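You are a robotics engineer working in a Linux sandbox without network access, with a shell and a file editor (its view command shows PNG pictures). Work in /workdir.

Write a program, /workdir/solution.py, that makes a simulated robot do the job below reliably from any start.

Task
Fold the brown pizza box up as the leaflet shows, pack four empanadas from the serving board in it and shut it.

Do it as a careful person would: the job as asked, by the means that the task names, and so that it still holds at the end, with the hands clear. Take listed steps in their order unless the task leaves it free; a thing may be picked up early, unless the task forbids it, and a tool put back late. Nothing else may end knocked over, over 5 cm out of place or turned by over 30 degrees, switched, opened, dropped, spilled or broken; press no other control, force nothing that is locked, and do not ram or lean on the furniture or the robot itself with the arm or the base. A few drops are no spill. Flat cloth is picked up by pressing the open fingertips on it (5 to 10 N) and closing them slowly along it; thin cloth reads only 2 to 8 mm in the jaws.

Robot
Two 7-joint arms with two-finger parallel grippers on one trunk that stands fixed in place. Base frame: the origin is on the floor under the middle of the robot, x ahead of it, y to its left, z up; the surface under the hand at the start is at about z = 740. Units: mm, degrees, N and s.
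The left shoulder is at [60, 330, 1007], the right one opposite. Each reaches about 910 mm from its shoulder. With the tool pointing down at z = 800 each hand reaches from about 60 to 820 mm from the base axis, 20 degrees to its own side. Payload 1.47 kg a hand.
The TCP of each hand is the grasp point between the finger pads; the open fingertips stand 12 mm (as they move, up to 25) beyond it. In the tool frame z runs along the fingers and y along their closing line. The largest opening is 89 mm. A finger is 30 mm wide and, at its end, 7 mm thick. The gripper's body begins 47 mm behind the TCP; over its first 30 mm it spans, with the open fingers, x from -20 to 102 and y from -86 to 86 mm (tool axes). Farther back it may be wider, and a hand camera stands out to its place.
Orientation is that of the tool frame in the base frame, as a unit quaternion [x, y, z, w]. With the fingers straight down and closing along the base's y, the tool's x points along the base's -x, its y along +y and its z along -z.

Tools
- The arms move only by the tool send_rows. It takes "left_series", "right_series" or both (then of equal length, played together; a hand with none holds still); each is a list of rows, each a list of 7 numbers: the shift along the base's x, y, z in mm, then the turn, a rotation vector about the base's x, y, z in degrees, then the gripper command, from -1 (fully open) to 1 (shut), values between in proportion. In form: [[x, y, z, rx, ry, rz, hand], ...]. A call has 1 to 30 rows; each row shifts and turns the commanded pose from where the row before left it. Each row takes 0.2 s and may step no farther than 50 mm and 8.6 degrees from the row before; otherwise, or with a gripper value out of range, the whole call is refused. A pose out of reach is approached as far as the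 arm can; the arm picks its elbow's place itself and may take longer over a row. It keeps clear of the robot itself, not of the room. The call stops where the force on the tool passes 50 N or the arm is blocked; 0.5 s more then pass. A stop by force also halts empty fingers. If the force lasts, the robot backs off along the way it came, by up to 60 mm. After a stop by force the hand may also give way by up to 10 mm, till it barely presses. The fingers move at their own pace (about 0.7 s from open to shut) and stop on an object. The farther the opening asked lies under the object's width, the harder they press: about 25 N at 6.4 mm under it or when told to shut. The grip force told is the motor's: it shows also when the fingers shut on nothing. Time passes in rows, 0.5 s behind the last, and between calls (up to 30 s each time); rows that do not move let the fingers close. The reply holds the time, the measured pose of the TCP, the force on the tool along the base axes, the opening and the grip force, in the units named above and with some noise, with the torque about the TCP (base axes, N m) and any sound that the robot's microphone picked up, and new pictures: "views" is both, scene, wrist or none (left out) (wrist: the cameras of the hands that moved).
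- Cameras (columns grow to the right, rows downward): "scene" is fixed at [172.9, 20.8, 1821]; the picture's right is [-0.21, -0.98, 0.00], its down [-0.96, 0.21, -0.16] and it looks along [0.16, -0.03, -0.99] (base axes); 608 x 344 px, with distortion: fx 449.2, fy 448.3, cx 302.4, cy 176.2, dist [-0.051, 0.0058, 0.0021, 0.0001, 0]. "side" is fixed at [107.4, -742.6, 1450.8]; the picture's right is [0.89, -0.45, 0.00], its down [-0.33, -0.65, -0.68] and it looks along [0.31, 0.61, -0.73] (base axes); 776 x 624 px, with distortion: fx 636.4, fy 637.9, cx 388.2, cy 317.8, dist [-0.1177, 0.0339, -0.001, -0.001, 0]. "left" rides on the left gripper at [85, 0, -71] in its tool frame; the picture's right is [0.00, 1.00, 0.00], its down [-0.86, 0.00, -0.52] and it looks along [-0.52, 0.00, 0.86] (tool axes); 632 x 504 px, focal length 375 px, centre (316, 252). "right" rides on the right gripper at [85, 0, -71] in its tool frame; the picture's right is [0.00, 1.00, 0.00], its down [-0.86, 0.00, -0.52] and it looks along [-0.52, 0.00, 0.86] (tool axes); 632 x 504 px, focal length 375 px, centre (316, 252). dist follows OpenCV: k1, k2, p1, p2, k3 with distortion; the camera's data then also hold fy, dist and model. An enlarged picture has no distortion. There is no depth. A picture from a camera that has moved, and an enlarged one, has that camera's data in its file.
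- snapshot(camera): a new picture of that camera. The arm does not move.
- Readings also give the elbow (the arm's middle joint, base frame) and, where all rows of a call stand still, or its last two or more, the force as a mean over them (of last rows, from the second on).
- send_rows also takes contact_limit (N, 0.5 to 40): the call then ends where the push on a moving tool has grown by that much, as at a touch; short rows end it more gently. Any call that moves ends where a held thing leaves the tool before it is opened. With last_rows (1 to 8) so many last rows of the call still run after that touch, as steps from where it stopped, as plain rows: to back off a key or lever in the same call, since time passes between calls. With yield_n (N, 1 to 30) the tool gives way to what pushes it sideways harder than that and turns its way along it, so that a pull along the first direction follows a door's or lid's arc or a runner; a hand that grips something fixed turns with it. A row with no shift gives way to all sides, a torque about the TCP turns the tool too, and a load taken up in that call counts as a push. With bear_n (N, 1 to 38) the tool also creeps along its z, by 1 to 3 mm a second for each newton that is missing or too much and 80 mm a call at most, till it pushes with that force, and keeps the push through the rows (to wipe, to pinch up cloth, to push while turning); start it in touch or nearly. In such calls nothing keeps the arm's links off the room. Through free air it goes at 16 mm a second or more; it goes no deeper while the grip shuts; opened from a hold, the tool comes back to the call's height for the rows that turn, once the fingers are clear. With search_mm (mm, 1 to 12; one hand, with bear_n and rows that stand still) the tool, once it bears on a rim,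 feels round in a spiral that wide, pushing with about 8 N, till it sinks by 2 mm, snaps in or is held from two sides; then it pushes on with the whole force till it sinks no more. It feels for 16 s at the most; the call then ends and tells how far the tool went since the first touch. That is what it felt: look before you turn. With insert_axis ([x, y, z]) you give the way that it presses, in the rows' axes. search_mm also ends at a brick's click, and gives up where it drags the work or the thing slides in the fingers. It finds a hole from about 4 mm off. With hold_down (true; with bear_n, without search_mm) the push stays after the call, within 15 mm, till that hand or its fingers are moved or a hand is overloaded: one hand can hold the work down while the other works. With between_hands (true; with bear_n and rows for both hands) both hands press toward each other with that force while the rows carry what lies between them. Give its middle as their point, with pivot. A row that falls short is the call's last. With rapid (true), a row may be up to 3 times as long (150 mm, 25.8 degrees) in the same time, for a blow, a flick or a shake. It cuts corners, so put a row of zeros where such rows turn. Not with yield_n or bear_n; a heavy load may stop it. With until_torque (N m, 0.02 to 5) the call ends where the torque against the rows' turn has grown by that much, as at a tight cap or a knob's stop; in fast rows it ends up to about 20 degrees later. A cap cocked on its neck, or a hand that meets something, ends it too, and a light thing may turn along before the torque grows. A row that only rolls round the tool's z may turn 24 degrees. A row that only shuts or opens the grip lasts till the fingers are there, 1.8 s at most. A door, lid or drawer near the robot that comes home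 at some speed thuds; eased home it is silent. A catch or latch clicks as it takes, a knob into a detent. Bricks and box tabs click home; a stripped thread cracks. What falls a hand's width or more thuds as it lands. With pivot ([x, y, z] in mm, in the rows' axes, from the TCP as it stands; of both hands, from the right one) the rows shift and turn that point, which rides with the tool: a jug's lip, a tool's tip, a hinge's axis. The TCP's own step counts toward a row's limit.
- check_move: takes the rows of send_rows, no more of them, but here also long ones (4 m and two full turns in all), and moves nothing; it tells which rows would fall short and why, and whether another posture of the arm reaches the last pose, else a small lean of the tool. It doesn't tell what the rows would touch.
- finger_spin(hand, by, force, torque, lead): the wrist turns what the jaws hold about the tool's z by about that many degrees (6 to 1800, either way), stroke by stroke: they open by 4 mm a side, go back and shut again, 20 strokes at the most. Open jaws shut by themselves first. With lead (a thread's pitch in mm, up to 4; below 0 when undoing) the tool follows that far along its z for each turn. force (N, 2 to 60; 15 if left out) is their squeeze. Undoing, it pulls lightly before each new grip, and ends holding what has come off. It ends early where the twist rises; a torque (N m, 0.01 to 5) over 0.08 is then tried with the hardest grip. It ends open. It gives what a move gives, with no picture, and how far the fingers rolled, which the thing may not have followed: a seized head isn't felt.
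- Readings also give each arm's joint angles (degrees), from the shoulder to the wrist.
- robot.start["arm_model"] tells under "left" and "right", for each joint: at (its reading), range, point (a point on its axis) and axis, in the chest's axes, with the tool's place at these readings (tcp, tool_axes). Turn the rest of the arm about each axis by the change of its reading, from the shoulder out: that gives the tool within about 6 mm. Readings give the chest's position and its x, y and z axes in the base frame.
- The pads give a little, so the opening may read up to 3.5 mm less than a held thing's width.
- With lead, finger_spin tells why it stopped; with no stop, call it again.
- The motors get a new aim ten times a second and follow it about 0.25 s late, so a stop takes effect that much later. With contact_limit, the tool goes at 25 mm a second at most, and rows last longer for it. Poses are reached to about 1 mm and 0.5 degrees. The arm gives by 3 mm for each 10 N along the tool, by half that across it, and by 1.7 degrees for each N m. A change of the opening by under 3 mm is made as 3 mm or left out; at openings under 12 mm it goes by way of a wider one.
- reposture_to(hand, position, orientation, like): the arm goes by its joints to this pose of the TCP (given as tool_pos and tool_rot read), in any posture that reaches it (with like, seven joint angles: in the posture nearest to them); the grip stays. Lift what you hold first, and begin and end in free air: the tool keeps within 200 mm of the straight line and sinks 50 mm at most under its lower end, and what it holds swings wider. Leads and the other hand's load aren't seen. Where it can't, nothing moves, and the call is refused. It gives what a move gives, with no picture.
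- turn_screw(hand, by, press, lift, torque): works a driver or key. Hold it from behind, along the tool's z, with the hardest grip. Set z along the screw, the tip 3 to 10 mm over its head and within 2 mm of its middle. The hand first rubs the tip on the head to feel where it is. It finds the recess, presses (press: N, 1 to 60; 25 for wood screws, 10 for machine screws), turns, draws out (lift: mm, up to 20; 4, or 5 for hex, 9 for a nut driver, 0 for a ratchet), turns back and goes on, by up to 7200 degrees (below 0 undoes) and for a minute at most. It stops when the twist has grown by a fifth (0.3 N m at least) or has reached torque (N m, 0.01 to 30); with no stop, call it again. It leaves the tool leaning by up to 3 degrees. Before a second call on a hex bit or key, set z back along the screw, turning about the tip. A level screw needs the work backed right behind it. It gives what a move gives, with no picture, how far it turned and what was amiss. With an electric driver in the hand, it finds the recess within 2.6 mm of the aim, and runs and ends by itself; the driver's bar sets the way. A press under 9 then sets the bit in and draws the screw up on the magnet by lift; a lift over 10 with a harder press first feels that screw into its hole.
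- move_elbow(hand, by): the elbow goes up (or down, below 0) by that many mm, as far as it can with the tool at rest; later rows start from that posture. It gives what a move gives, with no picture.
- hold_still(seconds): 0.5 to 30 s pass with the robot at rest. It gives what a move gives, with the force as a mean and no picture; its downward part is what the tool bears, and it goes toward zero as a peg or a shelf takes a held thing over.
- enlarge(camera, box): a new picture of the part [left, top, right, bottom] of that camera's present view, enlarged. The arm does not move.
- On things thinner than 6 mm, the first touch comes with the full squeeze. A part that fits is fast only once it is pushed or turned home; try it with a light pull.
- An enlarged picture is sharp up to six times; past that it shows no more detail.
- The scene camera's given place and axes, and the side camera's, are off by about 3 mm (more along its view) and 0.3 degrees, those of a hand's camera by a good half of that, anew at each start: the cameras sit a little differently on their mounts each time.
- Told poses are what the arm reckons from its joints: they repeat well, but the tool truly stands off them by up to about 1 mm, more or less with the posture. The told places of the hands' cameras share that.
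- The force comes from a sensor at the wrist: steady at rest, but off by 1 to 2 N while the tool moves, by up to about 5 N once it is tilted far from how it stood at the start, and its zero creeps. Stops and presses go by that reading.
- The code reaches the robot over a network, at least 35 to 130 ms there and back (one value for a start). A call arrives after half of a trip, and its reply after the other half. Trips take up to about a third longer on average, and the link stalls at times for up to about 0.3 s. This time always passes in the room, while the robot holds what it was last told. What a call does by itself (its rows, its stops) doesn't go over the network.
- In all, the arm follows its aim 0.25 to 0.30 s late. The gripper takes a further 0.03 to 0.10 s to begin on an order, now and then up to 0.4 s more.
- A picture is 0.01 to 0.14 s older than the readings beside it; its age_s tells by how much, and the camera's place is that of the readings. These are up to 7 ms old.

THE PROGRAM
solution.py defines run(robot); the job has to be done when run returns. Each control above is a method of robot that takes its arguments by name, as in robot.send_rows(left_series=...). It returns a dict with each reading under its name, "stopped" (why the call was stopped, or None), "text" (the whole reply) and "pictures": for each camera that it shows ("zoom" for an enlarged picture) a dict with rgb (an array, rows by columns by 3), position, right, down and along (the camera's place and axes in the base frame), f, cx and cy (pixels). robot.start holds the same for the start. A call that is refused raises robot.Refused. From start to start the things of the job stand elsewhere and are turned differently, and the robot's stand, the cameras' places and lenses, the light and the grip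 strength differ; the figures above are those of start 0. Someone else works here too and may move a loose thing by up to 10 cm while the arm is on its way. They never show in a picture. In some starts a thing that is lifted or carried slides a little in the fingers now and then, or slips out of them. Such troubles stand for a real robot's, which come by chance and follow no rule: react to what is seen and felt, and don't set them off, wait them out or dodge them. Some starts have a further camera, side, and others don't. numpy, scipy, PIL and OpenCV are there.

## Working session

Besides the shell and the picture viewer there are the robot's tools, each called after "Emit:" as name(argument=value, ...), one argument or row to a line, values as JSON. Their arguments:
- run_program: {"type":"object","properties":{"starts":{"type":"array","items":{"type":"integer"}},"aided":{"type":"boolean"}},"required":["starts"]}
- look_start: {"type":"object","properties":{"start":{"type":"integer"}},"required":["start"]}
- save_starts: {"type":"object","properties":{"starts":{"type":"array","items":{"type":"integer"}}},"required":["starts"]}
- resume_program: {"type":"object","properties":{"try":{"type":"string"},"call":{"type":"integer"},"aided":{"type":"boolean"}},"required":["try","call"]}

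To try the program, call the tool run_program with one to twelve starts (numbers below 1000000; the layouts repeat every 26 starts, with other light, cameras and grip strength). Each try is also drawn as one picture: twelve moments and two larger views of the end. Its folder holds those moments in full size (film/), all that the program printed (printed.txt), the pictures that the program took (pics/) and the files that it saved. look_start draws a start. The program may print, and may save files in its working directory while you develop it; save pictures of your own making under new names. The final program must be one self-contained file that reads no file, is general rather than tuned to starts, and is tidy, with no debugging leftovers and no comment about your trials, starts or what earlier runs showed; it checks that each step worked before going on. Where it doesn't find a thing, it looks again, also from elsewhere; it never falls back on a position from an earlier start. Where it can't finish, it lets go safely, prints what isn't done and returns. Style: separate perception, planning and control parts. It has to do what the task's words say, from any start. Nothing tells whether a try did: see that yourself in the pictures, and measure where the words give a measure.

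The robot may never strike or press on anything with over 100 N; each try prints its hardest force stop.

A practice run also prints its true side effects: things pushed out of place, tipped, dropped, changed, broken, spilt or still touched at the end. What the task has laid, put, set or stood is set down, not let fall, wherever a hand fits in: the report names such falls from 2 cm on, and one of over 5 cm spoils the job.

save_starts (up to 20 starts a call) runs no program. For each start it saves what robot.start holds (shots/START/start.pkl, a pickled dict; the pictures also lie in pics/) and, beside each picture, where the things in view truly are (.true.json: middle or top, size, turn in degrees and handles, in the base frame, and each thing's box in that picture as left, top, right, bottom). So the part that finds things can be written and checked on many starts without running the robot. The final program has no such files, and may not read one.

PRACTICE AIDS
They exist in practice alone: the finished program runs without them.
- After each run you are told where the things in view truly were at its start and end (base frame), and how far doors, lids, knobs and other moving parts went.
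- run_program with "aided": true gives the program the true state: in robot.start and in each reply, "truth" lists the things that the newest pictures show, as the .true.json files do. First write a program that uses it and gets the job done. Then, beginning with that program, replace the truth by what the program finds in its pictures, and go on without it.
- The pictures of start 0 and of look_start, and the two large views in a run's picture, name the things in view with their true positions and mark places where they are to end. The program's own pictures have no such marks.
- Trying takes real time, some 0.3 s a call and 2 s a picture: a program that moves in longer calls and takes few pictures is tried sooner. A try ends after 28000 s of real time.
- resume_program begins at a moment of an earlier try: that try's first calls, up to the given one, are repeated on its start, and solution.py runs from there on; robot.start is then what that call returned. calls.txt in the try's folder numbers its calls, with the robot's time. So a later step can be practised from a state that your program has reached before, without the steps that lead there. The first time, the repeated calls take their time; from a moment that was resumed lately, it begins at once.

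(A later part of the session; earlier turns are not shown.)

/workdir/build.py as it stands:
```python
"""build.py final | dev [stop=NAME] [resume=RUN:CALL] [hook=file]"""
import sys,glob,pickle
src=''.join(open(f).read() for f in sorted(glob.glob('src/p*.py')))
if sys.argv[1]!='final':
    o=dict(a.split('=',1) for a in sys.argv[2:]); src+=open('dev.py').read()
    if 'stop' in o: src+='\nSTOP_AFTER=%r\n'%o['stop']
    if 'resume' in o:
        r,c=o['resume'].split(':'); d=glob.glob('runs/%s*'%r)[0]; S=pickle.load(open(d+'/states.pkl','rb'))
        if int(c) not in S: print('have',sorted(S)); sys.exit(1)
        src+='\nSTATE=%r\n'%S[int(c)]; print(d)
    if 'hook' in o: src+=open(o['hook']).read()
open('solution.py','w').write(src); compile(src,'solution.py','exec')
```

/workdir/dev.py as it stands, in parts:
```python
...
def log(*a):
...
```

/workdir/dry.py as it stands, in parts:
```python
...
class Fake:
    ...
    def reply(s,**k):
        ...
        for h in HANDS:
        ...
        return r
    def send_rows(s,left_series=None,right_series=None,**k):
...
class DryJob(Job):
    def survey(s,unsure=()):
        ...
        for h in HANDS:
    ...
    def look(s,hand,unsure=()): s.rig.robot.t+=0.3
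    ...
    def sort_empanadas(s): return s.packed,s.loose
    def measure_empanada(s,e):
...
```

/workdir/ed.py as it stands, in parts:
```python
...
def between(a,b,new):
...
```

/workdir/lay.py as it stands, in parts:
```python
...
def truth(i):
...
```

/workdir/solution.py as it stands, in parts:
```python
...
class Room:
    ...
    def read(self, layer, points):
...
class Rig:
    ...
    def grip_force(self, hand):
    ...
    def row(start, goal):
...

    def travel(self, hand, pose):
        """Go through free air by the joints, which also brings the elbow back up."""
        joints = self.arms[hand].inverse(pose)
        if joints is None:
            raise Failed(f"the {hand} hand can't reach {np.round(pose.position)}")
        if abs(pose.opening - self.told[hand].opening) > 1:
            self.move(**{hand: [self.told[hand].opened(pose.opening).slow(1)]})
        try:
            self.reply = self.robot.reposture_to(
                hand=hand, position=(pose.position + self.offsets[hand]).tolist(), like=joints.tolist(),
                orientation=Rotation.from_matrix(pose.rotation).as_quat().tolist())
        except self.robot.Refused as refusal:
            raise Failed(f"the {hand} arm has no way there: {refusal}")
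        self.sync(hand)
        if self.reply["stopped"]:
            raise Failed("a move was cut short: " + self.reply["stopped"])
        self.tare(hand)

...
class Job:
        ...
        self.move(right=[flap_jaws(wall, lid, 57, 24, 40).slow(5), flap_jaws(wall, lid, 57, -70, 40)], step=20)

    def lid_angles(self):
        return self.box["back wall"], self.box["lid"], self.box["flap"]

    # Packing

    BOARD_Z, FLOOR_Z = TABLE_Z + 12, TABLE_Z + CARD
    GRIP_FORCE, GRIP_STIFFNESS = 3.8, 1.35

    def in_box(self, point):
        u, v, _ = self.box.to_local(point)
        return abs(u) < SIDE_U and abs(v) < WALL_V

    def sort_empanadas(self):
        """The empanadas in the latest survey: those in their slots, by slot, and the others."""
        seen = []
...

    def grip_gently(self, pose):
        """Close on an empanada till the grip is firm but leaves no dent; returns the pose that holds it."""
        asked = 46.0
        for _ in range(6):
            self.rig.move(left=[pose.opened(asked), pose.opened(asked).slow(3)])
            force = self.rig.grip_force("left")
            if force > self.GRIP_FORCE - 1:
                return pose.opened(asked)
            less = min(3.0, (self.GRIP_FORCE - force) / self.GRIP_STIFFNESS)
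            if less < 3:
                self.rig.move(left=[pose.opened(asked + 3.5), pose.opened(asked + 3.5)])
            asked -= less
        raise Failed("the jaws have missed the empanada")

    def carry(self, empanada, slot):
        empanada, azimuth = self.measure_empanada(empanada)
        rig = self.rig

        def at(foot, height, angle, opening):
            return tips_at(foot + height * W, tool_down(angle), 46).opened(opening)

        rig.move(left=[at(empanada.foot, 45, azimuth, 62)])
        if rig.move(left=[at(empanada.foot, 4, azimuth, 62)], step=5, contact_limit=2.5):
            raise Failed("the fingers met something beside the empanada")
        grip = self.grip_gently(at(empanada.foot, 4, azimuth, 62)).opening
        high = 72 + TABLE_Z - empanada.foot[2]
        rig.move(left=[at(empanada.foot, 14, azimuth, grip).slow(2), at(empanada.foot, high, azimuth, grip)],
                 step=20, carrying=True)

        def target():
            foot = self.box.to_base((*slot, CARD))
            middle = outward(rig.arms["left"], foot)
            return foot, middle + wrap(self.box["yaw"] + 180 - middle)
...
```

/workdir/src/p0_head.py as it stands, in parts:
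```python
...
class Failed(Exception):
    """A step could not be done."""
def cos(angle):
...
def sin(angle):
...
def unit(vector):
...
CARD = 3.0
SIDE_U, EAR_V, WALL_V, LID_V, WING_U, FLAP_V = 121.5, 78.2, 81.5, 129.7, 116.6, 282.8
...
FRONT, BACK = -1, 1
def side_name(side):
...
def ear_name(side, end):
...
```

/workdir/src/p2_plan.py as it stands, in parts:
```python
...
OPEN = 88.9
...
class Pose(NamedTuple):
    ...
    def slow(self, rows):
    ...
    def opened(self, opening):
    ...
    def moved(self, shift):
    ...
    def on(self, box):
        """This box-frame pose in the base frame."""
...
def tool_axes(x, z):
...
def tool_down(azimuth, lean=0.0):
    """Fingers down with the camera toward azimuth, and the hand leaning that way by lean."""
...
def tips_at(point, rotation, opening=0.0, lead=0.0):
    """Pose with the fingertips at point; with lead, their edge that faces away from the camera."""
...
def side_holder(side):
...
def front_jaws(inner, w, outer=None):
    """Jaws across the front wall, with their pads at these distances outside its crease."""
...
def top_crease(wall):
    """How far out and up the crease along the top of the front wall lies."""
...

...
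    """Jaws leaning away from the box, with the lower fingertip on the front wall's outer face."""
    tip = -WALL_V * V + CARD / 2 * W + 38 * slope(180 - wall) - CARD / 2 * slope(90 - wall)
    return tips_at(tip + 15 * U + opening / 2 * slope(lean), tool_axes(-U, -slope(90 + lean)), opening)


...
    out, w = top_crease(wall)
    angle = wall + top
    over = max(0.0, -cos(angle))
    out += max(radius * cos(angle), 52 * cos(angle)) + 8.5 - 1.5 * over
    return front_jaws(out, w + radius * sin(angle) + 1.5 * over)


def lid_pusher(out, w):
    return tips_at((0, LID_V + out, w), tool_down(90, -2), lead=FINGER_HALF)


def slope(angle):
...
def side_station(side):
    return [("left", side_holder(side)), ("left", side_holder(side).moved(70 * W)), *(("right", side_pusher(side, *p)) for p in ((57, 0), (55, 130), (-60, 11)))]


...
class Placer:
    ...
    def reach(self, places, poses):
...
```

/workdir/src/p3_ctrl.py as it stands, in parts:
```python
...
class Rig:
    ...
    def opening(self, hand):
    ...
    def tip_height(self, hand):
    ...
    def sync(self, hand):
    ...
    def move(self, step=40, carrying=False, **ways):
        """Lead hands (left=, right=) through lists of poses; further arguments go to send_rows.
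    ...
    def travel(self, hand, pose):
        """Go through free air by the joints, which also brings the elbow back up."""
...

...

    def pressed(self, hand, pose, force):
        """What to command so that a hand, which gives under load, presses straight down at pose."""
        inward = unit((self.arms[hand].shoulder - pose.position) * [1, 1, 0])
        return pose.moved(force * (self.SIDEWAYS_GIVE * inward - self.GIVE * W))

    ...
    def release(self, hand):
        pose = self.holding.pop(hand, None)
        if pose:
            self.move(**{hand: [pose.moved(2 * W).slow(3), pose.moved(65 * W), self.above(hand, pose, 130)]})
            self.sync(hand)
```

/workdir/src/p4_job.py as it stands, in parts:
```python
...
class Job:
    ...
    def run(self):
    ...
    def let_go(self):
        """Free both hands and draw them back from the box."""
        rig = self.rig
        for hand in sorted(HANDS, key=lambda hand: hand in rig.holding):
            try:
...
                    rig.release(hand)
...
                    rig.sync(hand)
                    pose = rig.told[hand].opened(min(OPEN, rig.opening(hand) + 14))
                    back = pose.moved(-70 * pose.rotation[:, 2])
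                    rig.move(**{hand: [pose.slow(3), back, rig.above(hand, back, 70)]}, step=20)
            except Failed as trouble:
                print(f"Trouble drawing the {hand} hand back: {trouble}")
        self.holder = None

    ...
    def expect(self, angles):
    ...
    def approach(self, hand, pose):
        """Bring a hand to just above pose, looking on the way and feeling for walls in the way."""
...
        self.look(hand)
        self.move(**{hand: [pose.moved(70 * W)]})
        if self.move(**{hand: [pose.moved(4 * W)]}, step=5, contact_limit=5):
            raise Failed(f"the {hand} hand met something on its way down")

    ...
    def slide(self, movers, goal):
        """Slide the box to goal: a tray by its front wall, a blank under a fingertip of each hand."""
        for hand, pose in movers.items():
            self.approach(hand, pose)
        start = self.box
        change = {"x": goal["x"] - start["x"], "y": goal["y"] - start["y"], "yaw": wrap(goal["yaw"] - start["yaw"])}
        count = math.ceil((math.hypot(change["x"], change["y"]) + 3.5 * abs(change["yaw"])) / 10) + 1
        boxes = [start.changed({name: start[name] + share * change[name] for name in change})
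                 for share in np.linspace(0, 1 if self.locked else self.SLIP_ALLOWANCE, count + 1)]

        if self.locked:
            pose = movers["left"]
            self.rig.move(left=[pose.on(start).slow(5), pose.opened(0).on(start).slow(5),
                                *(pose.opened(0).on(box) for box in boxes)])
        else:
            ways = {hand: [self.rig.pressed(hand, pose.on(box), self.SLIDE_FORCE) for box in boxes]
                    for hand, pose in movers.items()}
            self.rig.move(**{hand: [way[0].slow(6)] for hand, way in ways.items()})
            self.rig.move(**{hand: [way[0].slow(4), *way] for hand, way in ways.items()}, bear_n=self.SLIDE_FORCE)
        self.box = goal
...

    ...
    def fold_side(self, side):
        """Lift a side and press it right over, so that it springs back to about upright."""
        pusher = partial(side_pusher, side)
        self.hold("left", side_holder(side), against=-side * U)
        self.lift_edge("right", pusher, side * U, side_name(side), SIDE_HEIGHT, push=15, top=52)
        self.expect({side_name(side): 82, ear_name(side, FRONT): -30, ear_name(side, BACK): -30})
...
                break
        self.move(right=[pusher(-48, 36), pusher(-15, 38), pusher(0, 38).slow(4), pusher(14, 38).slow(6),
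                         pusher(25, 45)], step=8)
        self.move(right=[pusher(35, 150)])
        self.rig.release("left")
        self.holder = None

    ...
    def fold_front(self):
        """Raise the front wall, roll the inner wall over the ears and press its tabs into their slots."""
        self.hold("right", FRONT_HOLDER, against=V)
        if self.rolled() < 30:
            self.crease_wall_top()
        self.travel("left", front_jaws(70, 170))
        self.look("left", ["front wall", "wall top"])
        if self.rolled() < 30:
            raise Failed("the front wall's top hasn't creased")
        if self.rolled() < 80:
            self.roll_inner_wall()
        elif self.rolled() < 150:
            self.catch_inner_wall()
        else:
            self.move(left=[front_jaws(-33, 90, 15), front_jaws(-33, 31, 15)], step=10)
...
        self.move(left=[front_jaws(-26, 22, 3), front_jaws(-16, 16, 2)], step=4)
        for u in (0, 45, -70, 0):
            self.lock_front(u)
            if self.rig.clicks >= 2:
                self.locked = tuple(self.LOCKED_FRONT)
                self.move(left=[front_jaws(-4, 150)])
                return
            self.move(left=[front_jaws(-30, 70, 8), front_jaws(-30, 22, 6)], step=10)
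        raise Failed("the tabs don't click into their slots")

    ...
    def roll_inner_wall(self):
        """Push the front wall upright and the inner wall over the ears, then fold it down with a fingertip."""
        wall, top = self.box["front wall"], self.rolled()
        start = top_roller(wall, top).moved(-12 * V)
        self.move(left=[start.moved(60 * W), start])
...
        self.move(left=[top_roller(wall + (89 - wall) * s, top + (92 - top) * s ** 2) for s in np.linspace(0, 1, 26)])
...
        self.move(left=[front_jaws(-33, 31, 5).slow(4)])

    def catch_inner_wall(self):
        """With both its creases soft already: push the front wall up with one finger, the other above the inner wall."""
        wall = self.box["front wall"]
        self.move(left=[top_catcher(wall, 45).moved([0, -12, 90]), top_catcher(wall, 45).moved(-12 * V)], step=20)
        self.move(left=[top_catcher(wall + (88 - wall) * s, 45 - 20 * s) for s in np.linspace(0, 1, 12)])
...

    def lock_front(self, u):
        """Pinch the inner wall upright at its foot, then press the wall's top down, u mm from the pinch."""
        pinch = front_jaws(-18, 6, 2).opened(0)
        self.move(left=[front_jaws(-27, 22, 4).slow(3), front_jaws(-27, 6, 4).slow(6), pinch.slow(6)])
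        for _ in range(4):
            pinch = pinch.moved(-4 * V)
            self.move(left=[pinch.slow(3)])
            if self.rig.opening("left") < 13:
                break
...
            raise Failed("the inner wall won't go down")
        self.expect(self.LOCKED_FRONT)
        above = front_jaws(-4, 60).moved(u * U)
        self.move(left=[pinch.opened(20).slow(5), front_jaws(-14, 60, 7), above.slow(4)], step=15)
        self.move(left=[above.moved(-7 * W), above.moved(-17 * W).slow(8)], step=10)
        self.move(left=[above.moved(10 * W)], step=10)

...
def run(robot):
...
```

```bash
cd /workdir && for s in 7 2 10; do echo == $s; grep '^G' runs/044_start$s/log.txt | sed -E 's/^G \(([^)]*)\) [0-9]+ /\1|/' | awk -F'|' '{if($1!=p){printf "\n%s: ",$1; p=$1}; printf "%s ", $2}'; echo; done
```

```text
== 7

48.6, 45.4: 46.0/0.7 46.0/0.7 46.0/0.7 45.6/1.5 (up 45.6/1.3 w1.1) 46.0/1.1 46.0/0.4 45.6/0.9 46.0/1.2 (up 46.0/0.7 w1.1) 45.6/1.7 46.0/0.5 46.0/0.7 45.6/1.1 (up 45.6/1.2 w1.0) 46.0/0.6 46.0/0.1 45.6/1.1 46.0/0.8 (up 46.0/0.6 w0.9) 
48.2, 45.0: 44.8/0.0L 45.2/0.9 45.2/0.3 45.2/0.4 (up 45.2/0.8 w-1.1) 45.2/0.4L 45.2/0.6 45.6/0.7 45.2/1.2 (up 44.8/0.8 w-0.8) 45.6/0.1 45.6/0.8 45.2/0.5 45.2/0.6 (up 45.2/0.3 w-0.4) 45.6/0.2 45.6/0.1 45.2/1.2 45.2/1.0 (up 44.8/0.4 w-0.3) 
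47.8, 44.6: 44.5/0.1L 44.8/0.4 45.2/0.4 45.2/0.4 (up 45.2/0.7 w-0.9) 47.1/0.0L 44.8/1.1 45.2/0.5 45.2/0.7 (up 44.8/0.0 w0.6) 44.8/0.9 45.2/0.9 45.2/0.5 44.8/1.7 (up 44.5/0.8 w-1.8) 45.2/0.3 44.8/1.7 45.2/1.0 45.6/0.4 (up 45.2/0.6 w0.3) 
50.5, 44.6: 44.8/0.0L 44.8/0.2 44.8/0.3 44.8/0.1 (up 44.8/0.0 w0.0) 44.8/1.3 45.2/1.1 45.2/0.5 44.8/1.7 (up 44.5/1.3 w-0.3) 44.5/0.2L 44.8/0.5 44.8/0.9 45.2/0.1 (up 44.8/0.9 w-0.2) 44.8/1.0 45.2/0.8 45.2/0.1 45.2/0.4 (up 45.2/0.0 w0.3) 
== 2

48.6, 45.4: 45.6/1.1 46.0/0.2 46.0/0.0 45.6/1.3 (up 45.6/1.6 w1.0) 46.0/0.7 46.0/0.6 45.6/2.2 46.0/1.0 (up 46.0/0.4 w0.9) 46.0/1.0 46.0/0.2 45.6/1.3 46.0/0.7 (up 46.0/0.2 w0.8) 46.0/0.7 45.6/1.0 46.0/1.0 46.0/0.8 (up 45.6/0.5 w0.0) 
48.2, 45.0: 45.6/0.0L 45.6/0.1 45.6/0.0 45.6/0.1 (up 45.6/0.2 w0.1) 45.1/1.8 45.6/0.8 45.1/1.5 45.6/0.9 (up 45.1/0.0 w0.1) 45.6/0.0 45.1/1.5 45.1/1.5 45.6/0.9 (up 45.1/0.3 w-0.5) 45.6/0.4 45.6/0.0 45.6/0.0 45.6/0.1 (up 45.6/0.0 w-0.1) 
47.8, 44.6: 45.6/2.0 45.1/2.2 46.4/0.0L 44.3/0.6 (up 44.3/0.8 w0.8) 44.7/0.2 44.7/0.3 44.7/0.7 44.7/0.4 (up 44.7/0.0 w0.0) 45.1/0.6 44.7/1.2 44.7/0.5 45.1/0.4 (up 44.7/0.2 w0.4) 45.1/0.5 44.7/1.0 44.7/0.8 45.1/0.7 (up 44.7/0.1 w-0.1) 
50.5, 44.6: 45.6/0.9 45.1/1.7 44.3/0.0L 44.3/0.1 (up 44.3/0.3 w0.1) 44.7/0.1 44.7/0.1 44.7/0.1 44.7/0.1 (up 44.7/0.3 w-0.7) 45.1/0.8 44.7/1.6 45.1/0.8 45.1/0.4 (up 44.7/0.0 w0.2) 44.7/1.1 45.1/1.3 45.1/0.7 44.7/1.5 (up 44.7/0.8 w0.8) 
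== 10

48.6, 45.4: 46.1/0.9 45.6/2.1 46.1/0.9 46.1/0.4 (up 46.1/0.2 w0.6) 45.6/1.4 46.1/0.4 46.1/0.7 45.6/1.7 (up 45.6/1.1 w1.0) 46.1/0.3 46.1/1.1 45.6/1.5 46.1/0.9 (up 46.1/1.5 w0.9) 46.1/0.9 45.6/1.4 46.1/1.1 46.1/0.8 (up 46.1/0.3 w1.1) 
48.2, 45.0: 45.6/0.1L 45.1/1.9 45.6/0.9 45.1/1.7 (up 45.1/1.7 w1.2) 45.6/0.6 45.1/2.2 45.6/0.6 45.1/1.5 (up 45.1/1.6 w0.8) 45.6/1.2 45.1/1.7 45.6/1.0 45.1/1.4 (up 45.1/2.1 w1.1) 44.8/0.4L 45.1/0.9 45.1/0.1 45.1/0.6 (up 45.1/0.1 w-0.4) 
47.8, 44.6: 45.1/2.0 45.1/2.1 44.8/0.1L 44.8/0.2 (up 44.8/0.1 w0.3) 44.8/0.0 44.8/0.1 44.8/0.1 44.8/0.1 (up 44.8/0.1 w0.0) 44.8/0.3 44.8/0.0 44.8/0.0 44.8/0.1 (up 44.8/0.1 w-0.2) 44.8/0.0 44.8/0.0 44.8/0.1 44.8/0.1 (up 44.8/0.0 w0.1) 
50.5, 44.6: 45.1/1.6L 44.8/0.3L 45.1/0.4 45.1/0.2 (up 44.8/0.1 w0.2) 44.8/1.3 45.1/0.5 45.1/0.9 44.8/1.3 (up 44.8/1.2 w1.4) 44.8/1.0 45.1/0.3 45.1/0.1 44.8/1.1 (up 44.8/1.2 w1.0) 44.8/0.6 45.1/0.5 45.1/0.0 44.8/1.3 (up 44.8/1.3 w0.9) 
```

```bash
cd /workdir && cat ed.py && python3 - <<'E'
from ed import *
between('def top_catcher(wall, lean, opening=50.0):','def lid_pusher(','''def top_catcher(wall, lean, opening=42.0):
    """Jaws leaning away from the box, with the lower fingertip on the front wall's outer face."""
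    tip = -WALL_V * V + CARD / 2 * W + 38 * slope(180 - wall) - CARD / 2 * slope(90 - wall)
    return tips_at(tip + 15 * U + opening / 2 * slope(lean), tool_axes(-U, -slope(90 + lean)), opening)


def top_roller(wall, top, radius=28):
    """Shut fingers that touch the inner wall's outer face, radius mm from the front wall's top."""
    out, w = top_crease(wall)
    angle = wall + top
    over = max(0.0, -cos(angle))
    out += max(radius * cos(angle), 52 * cos(angle)) + 8.5 - 1.5 * over
    return front_jaws(out, w + radius * sin(angle) + 1.5 * over)


''')
rep('''        self.expect({"front wall": 45, "wall top": 50, "inner wall": 40})
''','''        self.expect({"front wall": 38, "wall top": 52, "inner wall": 3})
''')
rep('''        self.move(left=[front_jaws(-36, 52, 28).slow(8)])
        self.move(left=[front_jaws(-36, 40, 28), front_jaws(-35, 35, 22)], step=3)
        self.move(left=[front_jaws(-33, 31, 5).slow(4)])
''','''        self.move(left=[front_jaws(-28, 52, 26).slow(12)])
        self.move(left=[front_jaws(-33, 43, 26), front_jaws(-35, 36, 20)], step=3)
        if self.force("left")[1] < -4:
            raise Failed("the inner wall has slipped from under the finger")
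        self.move(left=[front_jaws(-33, 31, 5).slow(4)])
''')
rep('''        self.move(left=[top_catcher(88, 25, 42).slow(3), front_jaws(-33, 31, 4).slow(10)])
''','''        self.move(left=[front_jaws(-33, 31, 4).slow(10)])
''')
rep('''        self.move(left=[front_jaws(-26, 22, 3), front_jaws(-16, 16, 2)], step=4)
''','''        self.expect({"front wall": 45, "wall top": 50, "inner wall": 35})
        self.move(left=[front_jaws(-26, 22, 3), front_jaws(-16, 16, 2)], step=4)
''')
rep('''            if self.rig.opening("left") < 13:
                break
        else:
            raise Failed("the inner wall won't go down")
''','''            if self.rig.opening("left") < 13:
                break
        if not 6 < self.rig.opening("left") < 13:
            raise Failed("the inner wall won't go down")
''')
between('''        way = [pusher(*p) for p in ((13, 36)''','''        self.move(right=[pusher(-48, 36)''','''        self.expect({side_name(side): 82, ear_name(side, FRONT): -30, ear_name(side, BACK): -30})
        self.move(right=[pusher(13, 36), pusher(-10, 36), pusher(-44, 36)], step=5)
        for out, w, force in ((-53, 28, 12), (-57, 23, 18), (-59, 20, 22), (-60, 17, 25), (-60, 13, 25)):
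            self.rig.move(right=[self.rig.pressed("right", pusher(out, w).on(self.box), force)], step=4)
            if self.rig.tip_height("right") < 18.6 or np.linalg.norm(self.force("right")) > 40:
                break
''')
rep('''    def pressed(self, hand, pose, force):''','''    def above(self, hand, pose, height):
        """A pose that is higher and, where the arm is stretched, as much nearer as keeps it in reach."""
        way = (self.arms[hand].shoulder - pose.position) * [1, 1, 0]
        nearer = height ** 2 / 1000 if np.linalg.norm(way) > 560 else 0
        return pose.moved(height * W + nearer * unit(way))

    def pressed(self, hand, pose, force):''')
rep('''[pose.moved(2 * W).slow(3), pose.moved(130 * W)]})
            self.sync(hand)''','''[pose.moved(2 * W).slow(3), pose.moved(65 * W), self.above(hand, pose, 130)]})
            self.sync(hand)''')
rep('''        self.travel(hand, pose.moved(190 * W))
        self.look(hand)''','''        self.rig.travel(hand, self.rig.above(hand, pose.on(self.box), 190))
        self.look(hand)''')
rep('''                rig.release(hand)
                if rig.tip_height(hand) < 230:
''','''                if hand in rig.holding:
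                    rig.release(hand)
                elif rig.tip_height(hand) < 230:
''')
rep('''back, back.moved(70 * W)]}, step=20)''','''back, rig.above(hand, back, 70)]}, step=20)''')
rep('''        self.rig.move(**{hand: [pose.moved(2 * W).on(boxes[-1]).slow(5), pose.moved(130 * W).on(boxes[-1])]
                         for hand, pose in movers.items()})''','''        ends = {hand: pose.on(boxes[-1]) for hand, pose in movers.items()}
        self.rig.move(**{hand: [pose.moved(2 * W).slow(5), pose.moved(65 * W), self.rig.above(hand, pose, 130)]
                         for hand, pose in ends.items()})''')
rep("((57, 0), (55, 130), (-55, 11))","((57, 0), (55, 130), (-60, 11))")
rep('''    return [("left", side_holder(side)), *(("right", side_pusher''','''    return [("left", side_holder(side)), ("left", side_holder(side).moved(70 * W)), *(("right", side_pusher''')
E
cat > h_mix.py <<'E'

def grip_test(job):
    rig = job.rig; job.survey()
    loose = sorted(job.sort_empanadas()[1], key=lambda e: e.foot[0])
    for e, (mode, o) in zip(loose, [('one', 43.5), ('one', 44.3), ('moving', 43.5), ('again', 43.5)]):
        e, az = job.measure_empanada(e)
        at = lambda h, o: tips_at(e.foot + h * W, tool_down(az), 46).opened(o)
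        rig.move(left=[at(45, 62)]); rig.move(left=[at(4, 62)], step=5, contact_limit=2.5)
        g = 1 - 2 * o / OPEN
        def send(rows, tag=''):
            t0 = rig.reply['clock']; r = rig.reply = rig.robot.r.send_rows(left_series=rows)
            out.append('%s%.1f/%.1f%s' % (tag, r['left_opening'], r['left_gripper_force'], 'L' if r['stopped'] else '')); return r
        for rep in range(18):
            out = []
            send([[0, 0, 0, 0, 0, 0, 1 - 2 * 50 / OPEN]]); out = []
            if mode == 'moving': send([[0, 0, 0.5 * s, 0, 0, 0, g] for s in (1, -1, 1, -1)])
            else: send([[0, 0, 0, 0, 0, 0, g]])
            if mode == 'again':
                for _ in range(3): send([[0, 0, 0, 0, 0, 0, g]], '>')
            else: send([[0, 0, 3 * s, 0, 0, 0, g] for s in (1, 1, 1, -1, -1, -1)], '^')
            log('G', (mode, o), rep, ''.join(out))
            rig.sync('left'); rig.told['left'] = rig.told['left'].opened(62); rig.move(left=[at(4, 62)])
        rig.move(left=[at(130, 62)])
def HOOK(job):
    x, y = job.rig.robot.truth['box']['centre'][:2]
    if (round(x), round(y)) in ((390, -146), (370, -91)): return grip_test(job)
    if (round(x), round(y)) in ((564, -193), (439, -190)):
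        def fail(u):
            del job.lock_front; raise Failed('TEST')
        job.lock_front = fail
    job.run()
E
python3 build.py dev hook=h_mix.py stop=locking && python3 dry.py 25 0 13 2>&1 | tail -12 | cut -c1-220
```

```text
import glob
def rep(old,new,count=1):
    hits=[f for f in sorted(glob.glob('src/p*.py'))+['dev.py'] if old in open(f).read()]
    assert len(hits)==1,(old[:60],hits); s=open(hits[0]).read(); assert s.count(old)==count,(old[:60],s.count(old)); open(hits[0],'w').write(s.replace(old,new))
def between(a,b,new):
    hits=[f for f in sorted(glob.glob('src/p*.py'))+['dev.py'] if a in open(f).read()]
    assert len(hits)==1,(a[:60],hits); s=open(hits[0]).read(); i=s.index(a); j=s.index(b,i) if b else len(s); open(hits[0],'w').write(s[:i]+new+s[j:])
25 foot 565 t=562 220 far si>(340,-240,176) near s>(420,-230,176) [near side -22] back e>(390,-330,200) front>(330,-230,176) {'joint': (-6, 'back ears in'), 'reach': (-21, 'near side up'), 'arms': (123, 'near side up')} 
0 foot 605 t=523 205 far si>(370,-100,176) back e>(420,-90,192) front>(360,-120,200) {'joint': (5, 'back ears in'), 'q5sing': (3, 'and locking front wall'), 'arms': (119, 'near side up')} ["Trouble with folding and locki
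13 foot 618 t=490 190 far si>(410,-160,176) back e>(440,-170,200) {'joint': (6, 'near side up'), 'q5sing': (7, 'and locking front wall'), 'arms': (120, 'near side up')} ["Trouble with folding and locking the front wall: 
```

```bash
cd /workdir && python3 - <<'E'
from ed import *
between('    def grip_gently(self, pose):','    def carry(self','''    def grip_gently(self):
        """Close on an empanada, each time a little farther, till the grip carries it; returns the opening asked."""
        for asked in np.arange(self.FIRST_GRIP, self.FIRST_GRIP - 5, -0.7):
            self.rig.grip("left", asked + 6)
            if self.rig.grip("left", asked) > self.GRIP_FORCE:
                return asked
        raise Failed("the jaws have missed the empanada")

''')
rep('grip = self.grip_gently(at(empanada.foot, 4, azimuth, 62)).opening','grip = self.grip_gently()')
rep('GRIP_FORCE, GRIP_STIFFNESS = 3.8, 1.35','FIRST_GRIP, GRIP_FORCE = 44.5, 1.2')
rep('''    def travel(self, hand, pose):
        """Go through''','''    def grip(self, hand, opening):
        """Set the jaws in a single row, with the hand at rest. Returns the force that they then hold with."""
        self.told[hand] = self.told[hand].opened(opening)
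        self.reply = self.robot.send_rows(**{hand + "_series": [self.row(self.told[hand], self.told[hand])]})
        if self.reply["stopped"]:
            self.sync(hand)
            return 0.0
        return self.grip_force(hand)

    def travel(self, hand, pose):
        """Go through''')
s=open('h_mix.py').read().replace("x, y = job.rig.robot.truth['box']['centre'][:2]","x, y = job.rig.robot.truth['box']['centre'][:2] if 'box' in job.rig.robot.truth else (0, 0)")
open('h_mix.py','w').write(s)
E
python3 build.py dev hook=h_mix.py
```

```text
(no output)
```

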